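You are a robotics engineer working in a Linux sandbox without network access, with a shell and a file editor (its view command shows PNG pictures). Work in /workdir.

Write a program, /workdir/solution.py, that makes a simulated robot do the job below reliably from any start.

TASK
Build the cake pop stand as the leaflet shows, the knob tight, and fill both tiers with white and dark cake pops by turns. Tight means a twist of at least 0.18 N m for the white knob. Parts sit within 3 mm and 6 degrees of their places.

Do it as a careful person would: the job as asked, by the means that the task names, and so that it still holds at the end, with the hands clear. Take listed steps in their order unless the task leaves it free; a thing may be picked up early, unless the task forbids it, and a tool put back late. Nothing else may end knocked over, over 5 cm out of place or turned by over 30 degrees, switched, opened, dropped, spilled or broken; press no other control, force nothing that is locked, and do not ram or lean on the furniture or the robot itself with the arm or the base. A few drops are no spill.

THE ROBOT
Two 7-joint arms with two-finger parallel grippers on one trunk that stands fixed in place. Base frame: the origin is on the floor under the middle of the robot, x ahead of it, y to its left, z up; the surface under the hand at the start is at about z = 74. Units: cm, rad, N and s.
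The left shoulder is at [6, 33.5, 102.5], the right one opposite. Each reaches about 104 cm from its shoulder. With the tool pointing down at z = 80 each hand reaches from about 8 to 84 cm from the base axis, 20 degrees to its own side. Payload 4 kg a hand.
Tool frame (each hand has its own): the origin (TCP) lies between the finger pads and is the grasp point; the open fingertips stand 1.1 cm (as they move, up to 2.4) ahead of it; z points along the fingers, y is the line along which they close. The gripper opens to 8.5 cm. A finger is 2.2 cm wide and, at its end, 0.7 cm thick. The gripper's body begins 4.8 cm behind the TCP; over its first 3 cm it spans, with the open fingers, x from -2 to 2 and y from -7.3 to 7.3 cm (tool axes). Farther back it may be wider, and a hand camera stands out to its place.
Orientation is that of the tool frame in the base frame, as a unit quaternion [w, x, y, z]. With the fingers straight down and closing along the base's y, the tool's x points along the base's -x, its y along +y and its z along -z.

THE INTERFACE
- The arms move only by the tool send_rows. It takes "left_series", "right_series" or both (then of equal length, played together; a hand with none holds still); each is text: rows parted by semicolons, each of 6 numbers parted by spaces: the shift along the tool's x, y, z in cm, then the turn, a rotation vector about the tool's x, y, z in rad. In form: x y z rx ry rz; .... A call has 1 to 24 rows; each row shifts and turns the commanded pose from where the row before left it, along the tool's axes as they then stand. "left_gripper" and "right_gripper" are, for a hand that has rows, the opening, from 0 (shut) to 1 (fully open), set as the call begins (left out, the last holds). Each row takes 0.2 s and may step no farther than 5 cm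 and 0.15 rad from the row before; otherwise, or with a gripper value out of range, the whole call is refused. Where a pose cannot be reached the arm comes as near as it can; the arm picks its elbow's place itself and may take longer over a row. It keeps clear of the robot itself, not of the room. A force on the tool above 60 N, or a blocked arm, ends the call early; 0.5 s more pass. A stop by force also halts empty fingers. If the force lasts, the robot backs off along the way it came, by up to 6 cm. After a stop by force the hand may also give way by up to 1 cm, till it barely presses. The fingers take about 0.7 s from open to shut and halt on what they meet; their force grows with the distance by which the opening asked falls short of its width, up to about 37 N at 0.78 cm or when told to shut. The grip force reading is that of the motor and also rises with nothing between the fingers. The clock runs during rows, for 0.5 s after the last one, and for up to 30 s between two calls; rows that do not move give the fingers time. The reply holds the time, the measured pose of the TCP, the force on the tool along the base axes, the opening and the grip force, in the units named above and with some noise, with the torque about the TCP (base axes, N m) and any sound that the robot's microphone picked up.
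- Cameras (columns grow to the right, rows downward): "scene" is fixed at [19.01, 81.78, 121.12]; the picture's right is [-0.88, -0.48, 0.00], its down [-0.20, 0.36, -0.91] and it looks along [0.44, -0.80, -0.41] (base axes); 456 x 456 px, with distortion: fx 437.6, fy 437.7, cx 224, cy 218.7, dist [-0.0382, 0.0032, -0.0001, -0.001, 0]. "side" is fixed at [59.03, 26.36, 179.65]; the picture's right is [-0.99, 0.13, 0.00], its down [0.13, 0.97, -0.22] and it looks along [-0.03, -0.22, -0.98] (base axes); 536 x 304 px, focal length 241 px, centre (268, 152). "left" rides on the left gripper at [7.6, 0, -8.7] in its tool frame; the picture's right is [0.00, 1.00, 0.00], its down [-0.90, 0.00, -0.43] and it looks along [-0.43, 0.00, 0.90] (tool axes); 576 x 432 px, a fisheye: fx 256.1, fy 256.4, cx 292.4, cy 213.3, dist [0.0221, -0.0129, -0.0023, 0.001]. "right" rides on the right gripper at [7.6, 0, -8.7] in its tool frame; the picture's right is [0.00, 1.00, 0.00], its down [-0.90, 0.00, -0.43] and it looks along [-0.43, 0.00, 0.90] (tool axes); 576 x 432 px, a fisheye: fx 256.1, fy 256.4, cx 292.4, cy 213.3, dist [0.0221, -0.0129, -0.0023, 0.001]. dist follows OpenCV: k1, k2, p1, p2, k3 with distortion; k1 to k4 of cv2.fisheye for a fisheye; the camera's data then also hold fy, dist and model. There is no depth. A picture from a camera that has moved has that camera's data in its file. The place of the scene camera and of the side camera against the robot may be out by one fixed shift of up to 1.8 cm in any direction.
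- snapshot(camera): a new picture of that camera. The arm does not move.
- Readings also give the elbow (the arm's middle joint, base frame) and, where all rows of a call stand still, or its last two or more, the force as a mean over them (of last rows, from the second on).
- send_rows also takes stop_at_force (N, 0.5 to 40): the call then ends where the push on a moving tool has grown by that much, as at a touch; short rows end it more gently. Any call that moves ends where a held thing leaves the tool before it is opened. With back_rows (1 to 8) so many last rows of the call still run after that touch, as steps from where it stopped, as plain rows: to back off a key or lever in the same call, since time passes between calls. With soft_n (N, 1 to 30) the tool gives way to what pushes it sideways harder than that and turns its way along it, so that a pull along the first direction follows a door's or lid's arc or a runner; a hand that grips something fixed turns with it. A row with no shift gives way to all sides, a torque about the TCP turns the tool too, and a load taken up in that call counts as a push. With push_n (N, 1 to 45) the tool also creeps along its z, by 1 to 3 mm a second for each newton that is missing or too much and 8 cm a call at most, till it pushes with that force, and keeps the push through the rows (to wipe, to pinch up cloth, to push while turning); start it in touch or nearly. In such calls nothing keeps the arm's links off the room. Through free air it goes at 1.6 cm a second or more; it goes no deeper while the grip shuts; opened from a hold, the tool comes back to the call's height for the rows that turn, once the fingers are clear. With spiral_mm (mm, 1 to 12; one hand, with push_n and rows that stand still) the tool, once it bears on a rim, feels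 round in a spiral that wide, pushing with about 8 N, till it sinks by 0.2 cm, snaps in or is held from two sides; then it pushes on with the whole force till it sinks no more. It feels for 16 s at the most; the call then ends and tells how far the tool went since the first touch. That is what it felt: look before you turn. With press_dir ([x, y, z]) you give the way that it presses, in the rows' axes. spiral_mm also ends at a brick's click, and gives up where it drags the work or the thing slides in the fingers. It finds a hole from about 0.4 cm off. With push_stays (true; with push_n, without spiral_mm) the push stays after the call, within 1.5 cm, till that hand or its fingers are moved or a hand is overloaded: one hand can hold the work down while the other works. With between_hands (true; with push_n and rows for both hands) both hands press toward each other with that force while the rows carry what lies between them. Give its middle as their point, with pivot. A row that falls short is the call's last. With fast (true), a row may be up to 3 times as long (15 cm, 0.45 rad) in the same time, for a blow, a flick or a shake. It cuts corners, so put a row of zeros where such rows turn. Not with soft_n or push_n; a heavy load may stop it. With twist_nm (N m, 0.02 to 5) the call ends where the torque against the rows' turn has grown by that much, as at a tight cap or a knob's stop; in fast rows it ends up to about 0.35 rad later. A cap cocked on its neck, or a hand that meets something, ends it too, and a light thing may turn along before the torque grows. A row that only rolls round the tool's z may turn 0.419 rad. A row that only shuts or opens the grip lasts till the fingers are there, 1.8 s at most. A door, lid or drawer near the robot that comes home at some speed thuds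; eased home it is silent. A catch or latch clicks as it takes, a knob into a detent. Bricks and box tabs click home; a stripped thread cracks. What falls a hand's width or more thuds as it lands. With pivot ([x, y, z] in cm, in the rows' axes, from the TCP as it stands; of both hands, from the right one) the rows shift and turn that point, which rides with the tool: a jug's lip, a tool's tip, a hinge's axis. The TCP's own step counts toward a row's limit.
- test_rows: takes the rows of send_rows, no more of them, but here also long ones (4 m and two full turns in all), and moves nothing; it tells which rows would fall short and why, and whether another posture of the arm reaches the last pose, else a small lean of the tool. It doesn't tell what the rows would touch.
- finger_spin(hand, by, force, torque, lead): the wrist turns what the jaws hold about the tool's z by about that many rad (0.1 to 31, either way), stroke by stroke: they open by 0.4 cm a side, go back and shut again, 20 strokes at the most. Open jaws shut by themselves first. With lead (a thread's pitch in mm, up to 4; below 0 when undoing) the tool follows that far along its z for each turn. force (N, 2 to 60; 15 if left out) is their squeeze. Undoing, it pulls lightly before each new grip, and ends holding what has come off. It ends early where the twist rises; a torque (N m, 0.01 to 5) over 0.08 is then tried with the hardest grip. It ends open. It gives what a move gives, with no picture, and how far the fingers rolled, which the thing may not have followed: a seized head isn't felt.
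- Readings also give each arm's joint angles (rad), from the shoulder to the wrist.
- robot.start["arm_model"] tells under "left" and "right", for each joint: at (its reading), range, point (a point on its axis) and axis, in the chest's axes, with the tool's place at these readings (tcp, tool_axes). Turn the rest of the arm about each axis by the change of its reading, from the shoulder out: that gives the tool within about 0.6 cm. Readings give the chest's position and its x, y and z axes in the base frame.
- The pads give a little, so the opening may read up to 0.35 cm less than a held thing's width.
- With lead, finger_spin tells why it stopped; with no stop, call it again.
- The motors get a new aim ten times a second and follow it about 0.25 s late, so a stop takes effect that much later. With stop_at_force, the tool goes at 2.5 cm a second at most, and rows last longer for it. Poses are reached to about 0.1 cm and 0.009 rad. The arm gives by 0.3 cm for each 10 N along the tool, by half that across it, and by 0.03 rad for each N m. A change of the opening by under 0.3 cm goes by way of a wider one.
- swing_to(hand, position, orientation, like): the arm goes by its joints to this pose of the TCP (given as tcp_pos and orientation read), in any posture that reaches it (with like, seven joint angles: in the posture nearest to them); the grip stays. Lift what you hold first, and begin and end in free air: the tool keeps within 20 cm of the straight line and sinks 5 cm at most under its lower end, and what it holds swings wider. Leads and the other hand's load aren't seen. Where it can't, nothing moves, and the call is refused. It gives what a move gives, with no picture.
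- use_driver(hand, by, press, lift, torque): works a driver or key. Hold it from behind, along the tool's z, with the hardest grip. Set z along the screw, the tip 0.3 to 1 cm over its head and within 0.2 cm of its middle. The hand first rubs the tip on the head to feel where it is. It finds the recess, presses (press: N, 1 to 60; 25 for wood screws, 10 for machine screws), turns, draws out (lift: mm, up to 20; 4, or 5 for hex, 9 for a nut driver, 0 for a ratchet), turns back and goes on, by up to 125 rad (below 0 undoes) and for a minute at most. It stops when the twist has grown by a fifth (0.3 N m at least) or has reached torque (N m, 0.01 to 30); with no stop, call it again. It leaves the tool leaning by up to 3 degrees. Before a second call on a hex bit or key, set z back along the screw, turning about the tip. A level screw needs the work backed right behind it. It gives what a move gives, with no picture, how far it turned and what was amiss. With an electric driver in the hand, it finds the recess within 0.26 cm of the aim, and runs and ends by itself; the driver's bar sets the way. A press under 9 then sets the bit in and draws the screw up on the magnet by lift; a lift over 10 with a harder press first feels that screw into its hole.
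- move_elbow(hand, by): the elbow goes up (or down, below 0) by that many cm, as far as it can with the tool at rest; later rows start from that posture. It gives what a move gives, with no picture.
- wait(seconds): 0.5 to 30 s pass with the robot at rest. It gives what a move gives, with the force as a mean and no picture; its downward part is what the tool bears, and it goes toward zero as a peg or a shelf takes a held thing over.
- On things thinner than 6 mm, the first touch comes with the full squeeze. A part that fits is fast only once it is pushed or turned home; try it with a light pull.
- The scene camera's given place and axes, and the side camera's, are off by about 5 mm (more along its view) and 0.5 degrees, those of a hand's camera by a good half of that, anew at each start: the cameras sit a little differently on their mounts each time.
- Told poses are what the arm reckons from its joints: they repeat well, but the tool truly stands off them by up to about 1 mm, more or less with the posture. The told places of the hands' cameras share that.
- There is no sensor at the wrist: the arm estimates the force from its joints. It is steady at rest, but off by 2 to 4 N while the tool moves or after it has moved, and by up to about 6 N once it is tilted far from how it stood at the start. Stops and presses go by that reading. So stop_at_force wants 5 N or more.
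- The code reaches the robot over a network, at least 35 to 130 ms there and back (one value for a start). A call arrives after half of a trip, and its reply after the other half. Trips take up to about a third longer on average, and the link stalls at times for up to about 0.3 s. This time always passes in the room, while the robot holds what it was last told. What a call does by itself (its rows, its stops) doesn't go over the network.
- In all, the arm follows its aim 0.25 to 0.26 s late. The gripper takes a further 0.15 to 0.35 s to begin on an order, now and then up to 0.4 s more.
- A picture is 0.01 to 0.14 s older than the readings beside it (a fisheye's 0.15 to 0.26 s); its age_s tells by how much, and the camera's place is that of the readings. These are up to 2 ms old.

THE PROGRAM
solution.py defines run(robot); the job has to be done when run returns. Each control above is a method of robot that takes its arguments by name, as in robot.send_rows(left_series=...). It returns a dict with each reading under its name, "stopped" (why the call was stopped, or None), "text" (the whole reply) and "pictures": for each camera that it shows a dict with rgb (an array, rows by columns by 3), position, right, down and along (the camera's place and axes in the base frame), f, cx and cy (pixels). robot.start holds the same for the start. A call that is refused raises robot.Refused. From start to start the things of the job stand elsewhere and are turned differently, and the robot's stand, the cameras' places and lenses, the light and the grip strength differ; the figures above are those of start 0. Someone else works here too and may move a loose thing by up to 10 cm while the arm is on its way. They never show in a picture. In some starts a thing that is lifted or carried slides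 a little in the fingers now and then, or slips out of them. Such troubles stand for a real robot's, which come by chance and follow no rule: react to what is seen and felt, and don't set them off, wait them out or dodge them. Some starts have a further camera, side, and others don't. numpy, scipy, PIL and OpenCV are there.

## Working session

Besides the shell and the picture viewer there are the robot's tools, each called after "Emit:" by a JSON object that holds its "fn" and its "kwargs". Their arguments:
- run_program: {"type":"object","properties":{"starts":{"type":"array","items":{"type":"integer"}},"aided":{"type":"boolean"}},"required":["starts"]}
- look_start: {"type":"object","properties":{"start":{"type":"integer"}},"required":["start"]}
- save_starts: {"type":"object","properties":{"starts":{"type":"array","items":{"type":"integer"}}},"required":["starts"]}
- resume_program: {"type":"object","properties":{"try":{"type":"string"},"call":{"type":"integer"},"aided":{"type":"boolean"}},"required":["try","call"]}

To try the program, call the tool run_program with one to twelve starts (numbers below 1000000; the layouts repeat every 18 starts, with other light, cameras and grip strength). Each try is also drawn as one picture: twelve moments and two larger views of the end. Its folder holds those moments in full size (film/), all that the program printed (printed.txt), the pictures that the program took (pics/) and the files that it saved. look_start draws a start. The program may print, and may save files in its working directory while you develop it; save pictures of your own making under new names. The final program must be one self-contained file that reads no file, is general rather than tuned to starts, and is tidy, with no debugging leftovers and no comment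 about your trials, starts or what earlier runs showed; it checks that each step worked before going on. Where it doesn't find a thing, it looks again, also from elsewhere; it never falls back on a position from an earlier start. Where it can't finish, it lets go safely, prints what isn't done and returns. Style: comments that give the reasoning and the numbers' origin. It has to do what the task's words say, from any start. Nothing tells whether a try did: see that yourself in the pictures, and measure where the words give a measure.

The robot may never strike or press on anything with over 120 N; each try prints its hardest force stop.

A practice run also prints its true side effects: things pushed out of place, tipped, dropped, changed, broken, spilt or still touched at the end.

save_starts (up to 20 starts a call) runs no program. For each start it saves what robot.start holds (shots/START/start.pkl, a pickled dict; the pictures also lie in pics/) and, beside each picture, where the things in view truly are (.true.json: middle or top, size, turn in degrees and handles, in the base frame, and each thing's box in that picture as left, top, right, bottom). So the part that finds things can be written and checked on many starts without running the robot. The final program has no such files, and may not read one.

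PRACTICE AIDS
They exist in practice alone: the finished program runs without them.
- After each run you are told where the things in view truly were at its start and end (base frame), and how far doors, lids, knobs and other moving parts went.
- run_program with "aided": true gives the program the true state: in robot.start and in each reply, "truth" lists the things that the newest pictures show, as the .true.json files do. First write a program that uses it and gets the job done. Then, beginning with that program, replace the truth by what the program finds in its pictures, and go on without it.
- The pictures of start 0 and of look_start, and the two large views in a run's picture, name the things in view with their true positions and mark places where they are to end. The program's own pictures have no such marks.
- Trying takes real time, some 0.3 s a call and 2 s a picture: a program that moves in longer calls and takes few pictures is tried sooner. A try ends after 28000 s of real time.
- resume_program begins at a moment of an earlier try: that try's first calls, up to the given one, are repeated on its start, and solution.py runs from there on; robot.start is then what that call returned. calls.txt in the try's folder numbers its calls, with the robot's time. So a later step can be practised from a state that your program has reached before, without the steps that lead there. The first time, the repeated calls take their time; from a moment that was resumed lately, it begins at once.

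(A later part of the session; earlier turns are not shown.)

```bash
cd /workdir; cat src/h_arm.py
```

```text
# ------------------------------------------------------------------ the arms

# From robot.start['arm_model']: three joints meet in the shoulder and three in the wrist.
SHOULDER = np.array([6.0, 33.5, 102.5])
UPPER_ARM, FOREARM, HAND = 42.07, 31.44, 31.0
STRETCH = 71.3          # shoulder to wrist; the elbow is then still bent by half a radian
EASY_JOINTS = [0.0, 0.2, 0.0, 1.7, 0.0, 1.25, 0.0]      # elbow up, fingers down, no joint near a limit


class Pose:
    """One or many poses of a tool: the TCP, and the tool's axes as columns."""

    def __init__(self, tcp, axes):
        self.axes = np.asarray(axes, float)
        self.tcp = np.broadcast_to(tcp, self.axes.shape[:-1]).astype(float)
        self.ahead = self.axes[..., 2]

    def __getitem__(self, index):
        return Pose(self.tcp[index], self.axes[index])

    def __len__(self):
        return len(self.tcp)

    def shifted(self, shift):
        return Pose(self.tcp + shift, self.axes)

    def backed(self, distance):
        return self.shifted(-distance * self.ahead)

    def to_room(self, points):
        return self.tcp[..., None, :] + points @ np.swapaxes(self.axes, -1, -2)

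    def to_tool(self, points):
        return (points - self.tcp[..., None, :]) @ self.axes

    def misses(self, other, distance, angle):
        return norm(self.tcp - other.tcp) > distance or norm(turn_vector(self.axes.T @ other.axes)) > angle


def leaning(lean, spin):
    """Tool axes: fingers down and spun about the vertical, then tipped by the rotation vector lean."""
    return turn(lean) @ turn(np.multiply.outer(spin, UP)) @ DOWN


def glide(a, b, extra_turns=0):
    """Poses from a to b, 1.2 cm or 0.045 rad apart: close enough not to skip over a stick."""
    leans = [shortest_turn(-UP, pose.ahead) for pose in (a, b)]
    spin, end_spin = (bearing(-lean.T @ pose.axes[:, 0]) for lean, pose in zip(leans, (a, b)))
    lean, end_lean = turn_vector(leans)
    whirl = wrap(end_spin - spin) + extra_turns * TAU
    count = int(max(norm(b.tcp - a.tcp) / 1.2, (norm(end_lean - lean) + abs(whirl)) / 0.045)) + 2
    return Pose(np.linspace(a.tcp, b.tcp, count),
                leaning(np.linspace(lean, end_lean, count), np.linspace(spin, spin + whirl, count)))


class Arm:
    def __init__(self, robot, side):
        self.robot, self.side = robot, side
        self.sign = 1 if side == 'left' else -1
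        self.shoulder = SHOULDER * [1, self.sign, 1]
        # At home the hand is beside the work and its camera on the far side, which puts
        # the last joint in the middle of its range.
        self.home = Pose([40.0, 51.0 * self.sign, 105.0], leaning(np.zeros(3), np.pi))
        self.mount = np.zeros(6)
        self.held, self.width = None, 0.0       # the thing in the fingers, in the tool's axes, and how wide it is
        self.aim, self.shunned = None, []       # the last pose it went for, and those where something failed
        self.take(robot.start)

    def take(self, reply):
        def read(name):
            return reply[f'{self.side}_{name}']

        self.pose = Pose(read('tcp_pos'), Rotation.from_quat(np.roll(read('orientation'), -1)).as_matrix())
        self.opening, self.joints = read('grip_width'), np.array(read('joint angles'))
        self.force, self.moment = np.array(read('wrist_force')), np.array(read('moment'))
        stopped = reply.get('stopped')
        if self.held and (self.opening < self.width - 0.8 or 'left the tool' in (stopped or '')):
            kind, self.held = self.held.kind, None
            raise Trouble(f'the {NAMES[kind]} has left the {self.side} hand')
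        return stopped

    @property
    def camera(self):
        return self.pose.tcp + self.pose.axes @ CAMERA_PLACE

    @property
    def load(self):
        """The held thing, in the room's axes."""
        return self.held.moved(self.pose.axes, self.pose.tcp)

    @load.setter
    def load(self, thing):
        self.held = thing.moved(self.pose.axes.T, -self.pose.tcp @ self.pose.axes)

    def posture(self, poses):
        """The wrist's place and its three joint angles, with the elbow up as the arm likes it."""
        wrist = poses.tcp - HAND * poses.ahead
        way, stretch = unit(wrist - self.shoulder), norm(wrist - self.shoulder)[..., None]
        along = (UPPER_ARM ** 2 - FOREARM ** 2 + stretch ** 2) / (2 * stretch)
        rise = np.sqrt(np.maximum(UPPER_ARM ** 2 - along ** 2, 1))
        fore = unit((stretch - along) * way - rise * unit(UP - way * way[..., 2:]))
        elbow_axis, bend_axis = unit(np.cross(UP, way)), unit(np.cross(fore, poses.ahead))

        def angle(a, b, about):
            return self.sign * np.arctan2(dot(np.cross(a, b), about), dot(a, b))

        return (wrist, angle(elbow_axis, bend_axis, fore), angle_between(fore, poses.ahead),
                angle(bend_axis, -poses.axes[..., 1], poses.ahead))

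    def strain(self, poses):
        """0 where the arm is at ease, about 1 near a limit, and infinite beyond."""
        wrist, roll, bend, twist = self.posture(poses)
        stretch = norm(wrist - self.shoulder)
        # Each with the value up to which it is easy, and its limit.  The limits stay 0.15
        # to 0.3 rad inside the joints' ranges, away from the straight wrist, where the arm
        # loses a freedom, from the trunk and from the other hand's home.
        limits = [(stretch, 66, STRETCH), (stretch, 42, 34), (wrist[..., 0], 32, 24),
                  (self.sign * wrist[..., 1], -12, -32), (self.sign * poses.tcp[..., 1], -22, -36),
                  (abs(roll), 1.0, 1.8), (bend, 0.7, 0.35), (bend, 1.6, 1.9), (abs(twist), 1.8, 2.8)]
        shares = np.array([np.maximum((value - easy) / (limit - easy), 0) for value, easy, limit in limits])
        # Poses within some 3 cm and 25 degrees of a failed one count as hard.
        likeness = [np.exp(np.einsum('...ij,ij', poses.axes, pose.axes) / 0.2 - 15 - (norm(poses.tcp - pose.tcp) / 3) ** 2)
                    for pose in self.shunned]
        return np.where(shares > 1, np.inf, shares ** 2).sum(0) + 2 * sum(likeness)

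    def within_reach(self, poses):
        """The poses, drawn level toward the shoulder where they are too far from it."""
        way = poses.tcp - HAND * poses.ahead - self.shoulder
        level = way * [1, 1, 0]
        excess = norm(level) - np.sqrt((STRETCH + 0.3) ** 2 - way[..., 2] ** 2)
        return poses.shifted(-unit(level) * np.maximum(excess, 0)[..., None])

    def rows(self, poses, pace):
        """Rows through these poses, of at most `pace` cm and 0.14 rad."""
        rows, last = [], self.pose
        for pose in poses:
            spin = turn_vector(last.axes.T @ pose.axes)
            count = int(max(norm(pose.tcp - last.tcp) / pace, norm(spin) / 0.14)) + 1
            for i in range(count):
                axes = last.axes @ turn(spin * i / count)
                rows.append([*(pose.tcp - last.tcp) @ axes / count, *spin / count])
            last = pose
        return rows

    def series(self, rows):
        return {f'{self.side}_series': ';'.join(' '.join(f'{value:.5f}' for value in row) for row in rows)}

    def send(self, rows, **options):
        """Returns why the arm stopped early, or None."""
        for first in range(0, len(rows), 24):
            stopped = self.take(self.robot.send_rows(**self.series(rows[first:first + 24]), **options))
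            if stopped:
                return stopped

    def follow(self, poses, pace=4.0):
        """Through free air.  Two still rows let the arm settle before a picture."""
        stopped = self.send(self.rows(poses, pace) + still(2))
        if stopped:
            raise Trouble(f'the {self.side} arm was stopped: {stopped}')

    def feel(self, pose, force, pace=0.4):
        """Slowly to a pose; tells whether a touch stopped it."""
        return bool(self.send(self.rows([pose], pace), stop_at_force=force))

    def grip(self, opening):
        self.send(still(2), **{f'{self.side}_gripper': opening / OPEN})

    def roll(self, angle, **options):
        """About the tool's z, in the longest rows that are allowed for that."""
        count = int(abs(angle) / 0.4) + 1
        return self.send([[0, 0, 0, 0, 0, angle / count]] * count + still(1), **options)

    def let_go(self, opening):
        self.held = None
        self.grip(opening)

    def aimed(self, goal):
        """The pose, turned least from the present one, that brings the held thing to the goal."""
        load = self.load
        rotation = shortest_turn(load.axis, goal.axis)
        if load.kind == 'tier':
            rotation = turn(UP * wrap(bearing(goal.spoke) - bearing(rotation @ load.spoke), TAU / 4)) @ rotation
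        return Pose(goal.origin - rotation @ (load.origin - self.pose.tcp), rotation @ self.pose.axes)

    def tip_at(self, point):
        """The pose that holds a pop plumb with its tip at a point."""
        return self.aimed(Thing(self.held.kind, point + STICK_LENGTH * UP))

    def swing_home(self):
        """By the joints, which also undoes a wound-up wrist or a flipped shoulder."""
        orientation = np.roll(Rotation.from_matrix(self.home.axes).as_quat(), 1)
        self.take(self.robot.swing_to(hand=self.side, position=self.home.tcp.tolist(), orientation=orientation.tolist(),
                                      like=EASY_JOINTS))

    def look(self):
        picture = self.robot.snapshot(camera=self.side)['pictures'][self.side]
        return View(picture, self.side, self.pose.tcp, self.opening, self.mount)


def still(count):
    return [[0.0] * 6] * count
```

```bash
cd /workdir; cat src/j_job.py | head -300
```

```text
# ------------------------------------------------------------------ the job

# Where each hand looks from, as x, y to its own side, z and forward lean.  With a lean of
# CAMERA_TILT the camera looks straight down.  All are above the finished stand.
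LOOKOUTS = [(42, 38, 100, 0), (42, 12, 100, 0), (71, 12, 97, CAMERA_TILT), (71, 38, 97, CAMERA_TILT),
            (49, 38, 97, CAMERA_TILT), (49, 12, 97, CAMERA_TILT)]
TOUCH = 9.0             # N; the force reading is off by up to 4 N while the tool moves
THREAD_PITCH = 1.25     # mm, that of an M8 rod
KNOB_ENTRY = 0.38       # the knob goes this far onto the rod before the threads meet
FIRST_WIND = 2.35       # rad: what the wrist can turn in one go from the middle of its range
FULL_WIND = (ROD_TOP - KNOB_ENTRY - SEATS['knob']) / (THREAD_PITCH / 10) * TAU      # from there to its seat, in rad
TIGHT = 0.3             # N m: the 0.18 asked for, and the 0.1 by which the reading ripples
MOST_TROUBLES = 14
MOST_MISHAPS = 3        # with one thing in hand; then it is put down, to be taken anew


class Job:
    def __init__(self, robot):
        self.robot, self.world = robot, World()
        self.arms = [Arm(robot, side) for side in ('left', 'right')]
        self.calibrated = False
        self.surveyed = False       # nothing has been touched since the last survey
        self.mishaps = 0            # troubles with the thing that is now in hand
        self.wound = 0.0            # how far the knob has been screwed on

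    def other(self, arm):
        return self.arms[arm is self.arms[0]]

    def holder(self):
        return next((arm for arm in self.arms if arm.held), None)

    # -------------------------------------------------------------- getting about

    def go(self, arm, pose):
        arm.aim = pose
        legs = route(arm, pose, self.world.obstacles() + [OtherHand(self.other(arm))])
        # Every third pose makes a row, and a repeated one keeps the arm from cutting the corner.
        arm.follow([leg[i] for leg in legs for i in [*range(3, len(leg), 3), -1, -1]][:-1])
        if legs and arm.pose.misses(legs[-1][-1], 0.5, 0.04):
            raise Trouble(f'the {arm.side} arm fell short')

    def go_home(self, arm):
        if arm.pose.misses(arm.home, 1.0, 0.1):
            try:
                self.go(arm, arm.home)
            except Trouble:
                # A swing sinks by up to 5 cm, so it begins that far above the finished stand.
                arm.feel(arm.within_reach(Pose(at_height(arm.pose.tcp, arm.home.tcp[2]), arm.pose.axes)), 20, 2.0)
        if arm.pose.misses(arm.home, 1.0, 0.1) or abs(arm.joints - EASY_JOINTS).max() > 1.5:
            arm.swing_home()

    # -------------------------------------------------------------- looking

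    def lookout(self, arm, x, y, z, lean):
        # A held thing hangs below the hand.
        overhang = max(arm.held.beads()[:, 2].max() - 2, 0) if arm.held else 0
        self.go(arm, arm.within_reach(Pose([x, y, z + overhang], leaning([0, -lean, 0], np.pi))))
        view = arm.look()
        if arm.held:
            hide_thing(view, arm.load)
        return view

    def calibrate(self, arm, views):
        """The pads at two openings tell where the camera sits on the hand."""
        self.go(arm, Pose([49, 25 * arm.sign, 97], arm.pose.axes))
        arm.grip(3.0)
        arm.mount = fit_mount([views[0], views[-1], arm.look()]).values
        for view in views:
            view.set_mount(arm.mount)

    def look_round(self):
        views, foot = [], self.world.foot
        for arm in sorted(self.arms, key=lambda arm: not arm.pose.misses(arm.home, 1.0, 0.1)):
            self.go_home(self.other(arm))
            if not arm.held:
                # The fingers open only where they can't brush anything.
                self.go_home(arm)
                arm.grip(OPEN)
            places = [(x, y * arm.sign, z, lean) for x, y, z, lean in LOOKOUTS]
            if 'knob' in self.world.built:
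                # The pops on the stand hide each other, except from nearly straight above.
                places += [(foot.middle[0] - CAMERA_PLACE[0] + dx, foot.middle[1] + 4 * arm.sign, 104, 0) for dx in (4, -4)]
            own = [self.lookout(arm, *place) for place in places]
            if not self.calibrated:
                self.calibrate(arm, own)
            views += own
        self.calibrated = True
        return views

    def survey(self):
        """Finds everything anew."""
        views, world = self.look_round(), self.world
        foot, block, tier, leaflet = find_wood(views)
        if not foot:
            raise Trouble('the foot is not in sight')
        planted = [(hole.owner, hole.index) for hole in world.holes() if world.filled(hole)] if world.foot else []
        # The foot looks the same every 60 degrees, but the colours of its holes don't.
        yaw = world.foot.yaw + wrap(foot.yaw - world.foot.yaw, TAU / 6) if world.foot else foot.yaw
        world.foot, world.block, world.leaflet = Foot(*foot.middle[:2], yaw), block, leaflet or world.leaflet
        world.tray, world.cup, world.things = find_tray(views), find_cup(views) or world.cup, []
        in_hand = [arm.held.kind for arm in self.arms if arm.held]
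        loose = [kind for kind in PARTS if kind not in world.built + in_hand]
        for kind in sorted(loose, key=lambda kind: kind != 'tier'):
            part = tier if kind == 'tier' else find_part(kind, views, world)
            if kind == world.next_part():
                # A part that slipped out of the fingers may have gone down the rod by itself.
                part = find_on_rod(kind, views, world) or part
            if part and world.on_rod(part) and kind != 'knob':
                world.built.append(kind)
            elif part:
                world.things.append(part)
        if 'tier' in world.built:
            face = world.foot.centre(TIER_TOP)
            hole = hole_pattern_yaw(near_views(views, face), face, TIER_HOLE_RING, 4)
            world.tier_turn += wrap(hole - world.foot.yaw - world.tier_turn, TAU / 4)
        world.things += find_pops(views, world)
        hidden = [standing_in(hole, hole.colour) for hole in world.holes()
                  if (hole.owner, hole.index) in planted and not world.pop_in(hole)]
        print('   hidden', [(pop.origin, still_stands(pop, views)) for pop in hidden])
        world.things += [pop for pop in hidden if still_stands(pop, views)]
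        print('   survey', world.foot.values.round(2), '%.0f' % np.degrees(world.tier_turn), world.built, ' '.join(t.kind[:3] + ('' if not world.hole_of(t) else ':' + world.hole_of(t).owner[0]) for t in world.things))
        self.surveyed = True

    def look_at_load(self, arm, needs_stick=False):
        """A picture in which the held thing has been measured and then masked."""
        view = arm.look()
        load = sight_held(arm, view)
        if not load:
            kind = arm.held.kind
            if arm.opening < 1:     # a stick is too thin for the opening to tell whether it is there
                arm.held = None
            raise Trouble(f'the {NAMES[kind]} does not show in the fingers')
        pop = sight_stick(load, view, self.world) if load.is_pop and arm.width > 1 else None
        if needs_stick and not pop:
            self.mishaps = MOST_MISHAPS
            raise Trouble(f'the stick of the {NAMES[load.kind]} does not show where it should')
        arm.load = pop or load
        hide_thing(view, arm.load)
        return view

    def sight_foot(self, view):
        foot = sight_slab(self.world.foot, view, self.world)
        if not foot:
            raise Trouble('the foot is not where it was')
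        self.world.foot = foot

    # -------------------------------------------------------------- taking

    def reach(self, move):
        """Puts the open fingers round a thing; returns it as last seen, or None if the move has to be planned anew."""
        arm, world, thing, pose = move.arm, self.world, move.thing, move.pose
        if arm.opening < move.width + move.spare:
            self.go(arm, pose.backed(HOVER))
            arm.grip(move.width + move.spare)
        else:
            arm.grip(move.width + move.spare)
            self.go(arm, pose.backed(HOVER))
        self.surveyed = False
        for distance in (1.5, 0.0):
            seen = resight(thing, arm.look(), world)
            if not seen or angle_between(seen.axis, thing.axis) > 0.2:
                arm.follow([pose.backed(HOVER)], 1.0)
                if not seen:
                    raise Trouble(f'the {NAMES[thing.kind]} is not where it was')
                world.things[world.things.index(move.thing)] = seen
                return None
            rotation = turn(UP * wrap(bearing(seen.axis) - bearing(thing.axis)) * (not thing.upright))
            pose, thing = Pose(seen.origin + rotation @ (pose.tcp - thing.origin), rotation @ pose.axes), seen
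            arm.follow([pose.backed(4.5 if distance else 1.5)], 1.0)
            if arm.feel(pose.backed(distance), TOUCH):
                arm.follow([pose.backed(HOVER)], 1.0)
                raise Trouble(f'the fingers met something on the way to the {NAMES[thing.kind]}')
        return thing

    def take(self, move):
        """Tells whether the thing is in hand."""
        arm, world = move.arm, self.world
        self.go_home(self.other(arm))
        thing = self.reach(move)
        if not thing:
            return False
        arm.grip(0.0)
        print('   opening', arm.opening)
        # The pads give by up to 0.35 cm.
        if not -0.45 < arm.opening - move.width < 0.3:
            closed = arm.opening
            arm.grip(move.width + move.spare)
            arm.follow([arm.pose.backed(4.0)], 1.0)
            raise Trouble(f'the fingers closed to {closed:.1f} cm on the {NAMES[thing.kind]}')
        rise = rise_of(thing, world)
        world.things.remove(move.thing)
        # The fingers have centred it.
        gripped = thing.at((arm.pose.tcp - thing.origin) @ thing.axis * (move.width < 1))
        sideways = arm.pose.axes[:, 1]
        arm.load, arm.width = thing.moved(np.eye(3), sideways * ((arm.pose.tcp - gripped) @ sideways)), move.width
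        self.mishaps = 0
        arm.follow([arm.pose.shifted(rise * UP)], 0.8)
        return True

    # -------------------------------------------------------------- putting

    def stance(self, arm, goal):
        """The best pose in which to leave the held thing at the goal."""
        stances = Stances(self.world, [arm], goal, Holds.of(arm), False)
        if not np.isfinite(stances.costs.min()):
            raise Trouble(f'the {NAMES[goal.kind]} does not fit its place as it is held')
        return stances.pose(0, 0)[0]

    def bring(self, arm, goal):
        """To just above the goal; returns a picture from there in which the held thing has been measured."""
        for _ in range(3):
            self.go(arm, self.stance(arm, goal).shifted(rise_of(goal, self.world) * UP))
            before, view = arm.load, self.look_at_load(arm)
            if angle_between(before.axis, arm.load.axis) < 0.12 and norm(before.origin - arm.load.origin) < 0.5:
                return view
        raise Trouble(f'the {NAMES[goal.kind]} keeps shifting in the fingers')

    def sink(self, arm, floor, slack):
        """Straight down, to `slack` past the floor at most; returns how far above the floor the held thing ends."""
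        drop = arm.load.end[2] - floor + slack
        touched = arm.feel(arm.pose.shifted(-drop * UP), TOUCH, max(drop / 20, 0.2))
        print('   sink %.2f' % (arm.load.end[2] - floor), touched, arm.force)
        return arm.load.end[2] - floor

    def release(self, arm, thing):
        """Lets go, backs off and looks whether the thing has stayed."""
        arm.let_go(arm.width + RELEASE)
        arm.follow([arm.pose.backed(4.0)], 1.0)
        seen = resight(thing, arm.look(), self.world)
        if not seen:
            raise Trouble(f'the {NAMES[thing.kind]} did not stay where it was put')
        return seen

    def lay(self, arm, goal):
        """The held thing onto the table.  It comes down slowly from high enough for a stick that hangs."""
        self.go(arm, self.stance(arm, goal).shifted(STICK_LENGTH * UP))
        arm.load = sight_held(arm, arm.look()) or arm.load
        place = arm.aimed(as_let_go(goal))
        if not arm.feel(place.shifted(1.5 * UP), TOUCH, 0.5):
            arm.feel(place, TOUCH, 0.25)
        self.world.things.append(self.release(arm, goal))

    def sight_mouth(self, arm, hole, touching):
        """Measures the held stick and a hole; returns the hole's mouth.

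        The stick would hide the hole, so its tip goes beside it.  Seen in one picture and so
        close together, the two share the camera's errors.  What remains is the tip's distance
        from the camera, and that is known too once the tip touches the wood.
        """
        world, boxes = self.world, gripper_boxes(arm.opening)
        sight = unit(arm.load.end - arm.camera)
        sides = sorted(0.9 * unit(np.cross([sight, -sight], UP)), key=lambda side: side @ (hole.mouth - world.foot.middle))
        for side in sides:
            beside = arm.tip_at(hole.mouth + side + 0.7 * (UP if touching else sight / sight[2]))
            if gripper_gaps(glide(beside, beside.shifted(-0.7 * touching * UP)), boxes, world.obstacles()).min() > 0.25:
                break
        else:
            beside, touching = arm.tip_at(hole.mouth + 1.2 * UP), False
        arm.follow([beside], 0.6)
        touching = touching and arm.feel(beside.shifted(-1.4 * UP), 7, 0.12)
        view = self.look_at_load(arm, True)
        if touching:
            sight = arm.load.end - view.position
            print('   touch', (sight * (hole.mouth[2] - arm.load.end[2]) / sight[2]).round(2))
            arm.load = arm.load.moved(np.eye(3), sight * (hole.mouth[2] - arm.load.end[2]) / sight[2])
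            arm.follow([arm.pose.shifted(0.7 * UP)], 0.5)
        mouth = sight_hole(hole, view)
        return hole.mouth if mouth is None else mouth

    def plant(self, arm, hole):
        """The held pop into a hole."""
        world, kind = self.world, arm.held.kind
        view = self.bring(arm, standing_in(hole, kind))
        if hole.colour:
            self.sight_foot(view)
        else:
            world.block = sight_slab(world.block, view, world) or world.block
        hole = next(other for other in world.holes() if (other.owner, other.index) == (hole.owner, hole.index))
        for attempt in range(4):
            mouth = self.sight_mouth(arm, hole, attempt > 0)
            arm.follow([arm.tip_at(mouth + 0.5 * UP)], 0.5)
            short = self.sink(arm, mouth[2] - hole.depth, 0.9)
            if 0.55 < short < hole.depth - 0.6:
                # It is in the hole, and what stopped it was friction.
                short = self.sink(arm, mouth[2] - hole.depth, 0.9)
            if abs(short) < 0.6:
                world.things.append(self.release(arm, standing_in(hole, kind)))
                return
            arm.follow([arm.pose.shifted((hole.depth - short + 0.8) * UP)], 0.6)
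        raise Trouble(f'the stick does not go into the hole in the {hole.owner}')

    def onto_rod(self, arm, entry):
        """The held part over the rod's tip, by `entry` cm if nothing stops it."""
        kind = arm.held.kind

        def at_depth(depth):
            return arm.aimed(self.world.seat(kind).moved(np.eye(3), (ROD_TOP - depth - SEATS[kind]) * UP))
```

```bash
cd /workdir; cat src/j_job.py | tail -n +301
```

```text
        self.sight_foot(self.bring(arm, self.world.seat(kind)))
        arm.follow([at_depth(-0.8)], 0.5)
        self.sight_foot(self.look_at_load(arm))
        arm.follow([at_depth(-0.4)], 0.5)
        touched = arm.feel(at_depth(entry + 0.1), TOUCH, 0.2)
        print('   entry %.2f' % (ROD_TOP - arm.load.end[2]), touched, arm.force)
        return not touched

    def feel_round(self, arm):
        """A held part that bears on the rod's tip, or jams on it, is worked loose in a spiral."""
        r = arm.send(still(4), push_n=8, spiral_mm=4, press_dir=arm.held.axis.tolist())
        print('   spiral %.2f' % (ROD_TOP - arm.load.end[2]), r, arm.force)

    def lift_off_rod(self, arm):
        arm.feel(arm.pose.shifted((ROD_TOP + 1.4 - arm.load.end[2]) * UP), 20, 0.5)

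    def stack(self, arm):
        """The held part down the rod to its seat."""
        kind = arm.held.kind
        if not self.onto_rod(arm, 1.0) or self.sink(arm, SEATS[kind], 0.05) > 0.4:
            self.feel_round(arm)
            if self.sink(arm, SEATS[kind], 0.05) > 0.4:
                self.lift_off_rod(arm)
                raise Trouble(f'the {NAMES[kind]} does not go down the rod')
        self.release(arm, self.world.seat(kind))
        self.world.built.append(kind)

    # -------------------------------------------------------------- the knob

    def hold_foot(self, arm):
        pose = pressing_pose(self.world, arm)
        arm.grip(0.0)
        self.go(arm, pose.backed(HOVER))
        arm.follow([pose.backed(1.0).shifted(0.3 * UP), pose.shifted(0.7 * UP)], 1.0)
        if not arm.feel(pose.shifted(-0.7 * UP), 6, 0.2):
            arm.follow([pose.backed(HOVER)], 1.0)
            raise Trouble('the foot is not where it was')
        arm.send(still(6), push_n=25, push_stays=True, press_dir=(-UP @ arm.pose.axes).tolist())
        print('   press', (arm.pose.tcp - pose.tcp).round(2), arm.force)

    def start_thread(self, arm):
        """The held knob onto the rod, and far enough round that a light pull no longer lifts it."""
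        def wind(angle, **options):
            arm.send([[0, 0, 0, *angle / 17 * arm.held.axis]] * 17, pivot=arm.held.origin.tolist(), **options)

        self.onto_rod(arm, KNOB_ENTRY)
        for _ in range(2):
            wind(FIRST_WIND, push_n=6, press_dir=arm.held.axis.tolist())
            pressed = arm.pose
            arm.feel(pressed.shifted(0.7 * UP), TOUCH, 0.15)
            print('   pulled %.2f rose %.2f' % (ROD_TOP - arm.load.end[2], arm.pose.tcp[2] - pressed.tcp[2]), arm.force)
            if arm.pose.tcp[2] < pressed.tcp[2] + 0.25:
                self.wound = FIRST_WIND
                knob = Thing('knob', self.world.foot.centre(ROD_TOP - KNOB_ENTRY + PARTS['knob'][1]))
                self.world.things.append(self.release(arm, knob))
                return
            wind(-FIRST_WIND)
            self.feel_round(arm)
        self.lift_off_rod(arm)
        raise Trouble('the knob does not catch the thread')

    def measure_twist(self, arm, opening):
        """Turns the knob on in small steps with the hardest grip, and returns the twist that this takes.

        The reading ripples with the wrist's angle, so the steps are first made with open fingers.
        """
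        def readings():
            for _ in range(8):
                arm.roll(0.08)
                yield -arm.moment @ arm.pose.ahead

        arm.grip(opening)
        arm.roll(-0.5 - arm.joints[6])
        idle, twists = list(readings()), []
        arm.roll(-0.08 * len(idle))
        arm.grip(0.0)
        if arm.opening < 2 * PARTS['knob'][0] - 0.8:
            raise Trouble('the knob is no longer between the fingers')
        for reading, base in zip(readings(), idle):
            twists.append(reading - base)
            if len(twists) > 1 and np.mean(twists[-2:]) > TIGHT:
                print('   twists', np.array(twists))
                return np.mean(twists[-2:])
        print('   twists', np.array(twists))
        return np.mean(twists[1:])

    def spin_down(self, arm, opening):
        """Spins the knob till it resists; returns the twist then."""
        for _ in range(7):
            reply = self.robot.finger_spin(hand=arm.side, by=12, force=20, torque=TIGHT, lead=THREAD_PITCH)
            stopped = arm.take(reply)
            self.wound += abs(reply.get('fingers rolled', 0))
            print('   spin', stopped, '%.1f' % self.wound, arm.joints[6])
            if stopped or self.wound > FULL_WIND + 6:
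                twist = self.measure_twist(arm, opening)
                # A knob that runs free takes about 0.05 N m.
                if twist > 0.12:
                    return twist
        raise Trouble('the knob does not get tight')

    def tighten(self, arm):
        """Screws the knob on the rod down to its seat."""
        world = self.world
        knob = next(filter(world.on_rod, world.things))
        stances = Stances(world, [arm], knob, HOLDS['knob'], True)
        move = Move(stances, stances)
        if not np.isfinite(move.cost) or not self.reach(move):
            raise Trouble(f'the {arm.side} hand cannot get at the knob')
        opening = move.width + move.spare
        try:
            if self.spin_down(arm, opening) < TIGHT and self.wound > FULL_WIND - 10:
                # A weak grip slips at little over 0.2 N m, but each further stroke takes the knob on a bit.
                for _ in range(5):
                    arm.grip(opening)
                    arm.roll(-1.0 - arm.joints[6])
                    arm.grip(0.0)
                    arm.roll(2.0, twist_nm=1.5 * TIGHT)
                print(f'The knob takes a twist of {self.measure_twist(arm, opening):.2f} N m.')
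        finally:
            arm.grip(opening)
            arm.follow([arm.pose.backed(5.0)], 1.0)
            arm.roll(-arm.joints[6])
        if self.wound < FULL_WIND - 10:
            raise Trouble('the knob binds before it is down')
        world.things.remove(knob)
        world.built.append('knob')

    def screw_on(self, arm):
        """The stand would turn along with the knob, so the other hand holds it down."""
        helper = self.other(arm)
        self.surveyed = False
        self.go_home(arm)
        self.hold_foot(helper)
        try:
            if arm.held:
                self.start_thread(arm)
            self.tighten(arm)
        finally:
            # Its aim lies 0.8 cm deeper than it stands, for the push.
            lifted = helper.pose.shifted(2.2 * UP)
            helper.follow([lifted, lifted, lifted.backed(HOVER)], 0.8)

    # -------------------------------------------------------------- what comes next

    def put(self, arm, goal):
        self.go_home(self.other(arm))
        self.surveyed = False
        hole = self.world.hole_of(goal)
        if hole:
            self.plant(arm, hole)
        elif not self.world.on_rod(goal):
            self.lay(arm, goal)
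        elif goal.kind == 'knob':
            self.screw_on(arm)
        else:
            self.stack(arm)

    def wanted(self):
        """The places that the leaflet's next step fills."""
        world = self.world
        if world.next_part():
            return [world.seat(world.next_part())]
        holes = [hole for hole in world.holes() if hole.colour and not world.filled(hole)]
        # The far holes go first, so that no hand has to reach over a pop that it has set.
        return [standing_in(hole, hole.colour) for hole in sorted(holes, key=lambda hole: -hole.mouth[0])
                if hole.owner == holes[0].owner and not world.pop_in(hole)]

    def goal_for(self, arm, rest):
        """Where the thing that is still in hand after a trouble can go: its place, or else the table."""
        def easiest(goals):
            costs = [Stances(self.world, [arm], goal, Holds.of(arm), False).costs.min() for goal in goals]
            return goals[np.argmin(costs)] if np.isfinite(min(costs, default=np.inf)) else None

        kind, places = arm.held.kind, [place for place in rests(self.world, arm.load) if not self.world.hole_of(place)]
        goal = easiest([goal for goal in self.wanted() if goal.kind == kind and arm.width > 1 and not rest]) or easiest(places)
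        # A stick that is held too steeply to lie gives way once its tip is on the table.
        for pitch in np.radians([30, 42, 54]):
            if not goal and arm.held.is_pop and arm.width > 1:
                arm.held, self.mishaps = Thing(kind, arm.held.origin, [np.sin(pitch), 0, np.cos(pitch)]), MOST_MISHAPS
                goal = easiest(places)
        if not goal:
            raise Trouble(f'there is no place for the {NAMES[kind]}')
        return goal

    def set_aside(self, thing):
        return relay(self.world, self.arms, Stances(self.world, self.arms, thing, HOLDS[thing.kind], True), None)[0]

    def next_move(self):
        world, goals = self.world, self.wanted()
        spare = [thing for thing in world.things if not (world.hole_of(thing) and world.filled(world.hole_of(thing)))]
        # What lies on the stand, or stands in a wrong hole, would be in the way.
        stand = [world.foot] + [world.seat(kind) for kind in world.built]
        for thing in spare:
            points = thing.beads()[:, :3]
            if points[:, 2].max() > FOOT_TOP and min(solid.gap(points).min() for solid in stand) < 0.8:
                move = self.set_aside(thing)
                if move:
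                    return move
        for goal in goals:
            things = [thing for thing in spare if thing.kind == goal.kind]
            move = things and plan(world, self.arms, things, goal)
            if move:
                return move
        # What is needed can't be got at, so a neighbour of it has to make room.
        needed = [thing for thing in spare if thing.kind in [goal.kind for goal in goals]]
        neighbours = [other for other in spare for thing in needed
                      if other is not thing and other.gap(thing.beads()[:, :3]).min() < 5]
        return next(filter(None, map(self.set_aside, neighbours)), None)

    def step(self):
        """One move; tells whether there was any to make."""
        world, arm = self.world, self.holder()
        if arm:
            self.put(arm, self.goal_for(arm, self.mishaps >= MOST_MISHAPS))
        elif any(map(world.on_rod, world.things)):
            costs = Stances(world, self.arms, next(filter(world.on_rod, world.things)), HOLDS['knob'], True).costs
            self.screw_on(self.arms[costs.min(1).argmin()])
        else:
            move = self.next_move()
            if not move:
                return False
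            u = move.dbg[0]
            print(move.thing.kind, move.thing.origin.round(1), '->', move.goal.origin.round(1), move.arm.side, 'pitch %.0f yaw %.0f style %d cost %.1f' % (np.degrees(np.arctan2(u[0], u[2])), np.degrees(np.arcsin(u[1])), move.dbg[1], move.cost))
            if self.take(move):
                self.put(move.arm, move.goal)
        return True

    def work(self):
        """Move by move.  After a trouble, and before it believes that nothing is left to do, it looks round."""
        for arm in self.arms:
            arm.swing_home()
        troubles, doubt = 0, True
        for _ in range(70):
            try:
                if doubt:
                    self.survey()
                doubt = not self.step()
                if doubt and self.surveyed:
                    break
            except (Trouble, self.robot.Refused) as trouble:
                print(f'Trouble: {trouble}.')
                troubles, doubt, self.mishaps = troubles + 1, True, self.mishaps + 1
                for arm in self.arms:
                    if arm.aim and arm.aim is not arm.home:
                        arm.shunned.append(arm.aim)
                if troubles > MOST_TROUBLES:
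                    break

    def finish(self):
        """Puts down what is still in hand, takes the hands away and tells what isn't done."""
        arm, world = self.holder(), self.world
        try:
            if arm:
                self.put(arm, self.goal_for(arm, True))
        except (Trouble, self.robot.Refused) as trouble:
            print(f'Trouble: {trouble}.')
        for arm in self.arms:
            self.go_home(arm)
        undone = [f'the {NAMES[kind]}' for kind in PARTS if kind not in world.built]
        if world.foot:
            undone += [f'a {NAMES[hole.colour]} in the {hole.owner}' for hole in world.holes()
                       if hole.colour and not world.filled(hole)]
        print('Not done: ' + ', '.join(undone) + '.' if undone else 'The stand is built and filled.')


def run(robot):
    job = Job(robot)
    job.work()
    job.finish()
```

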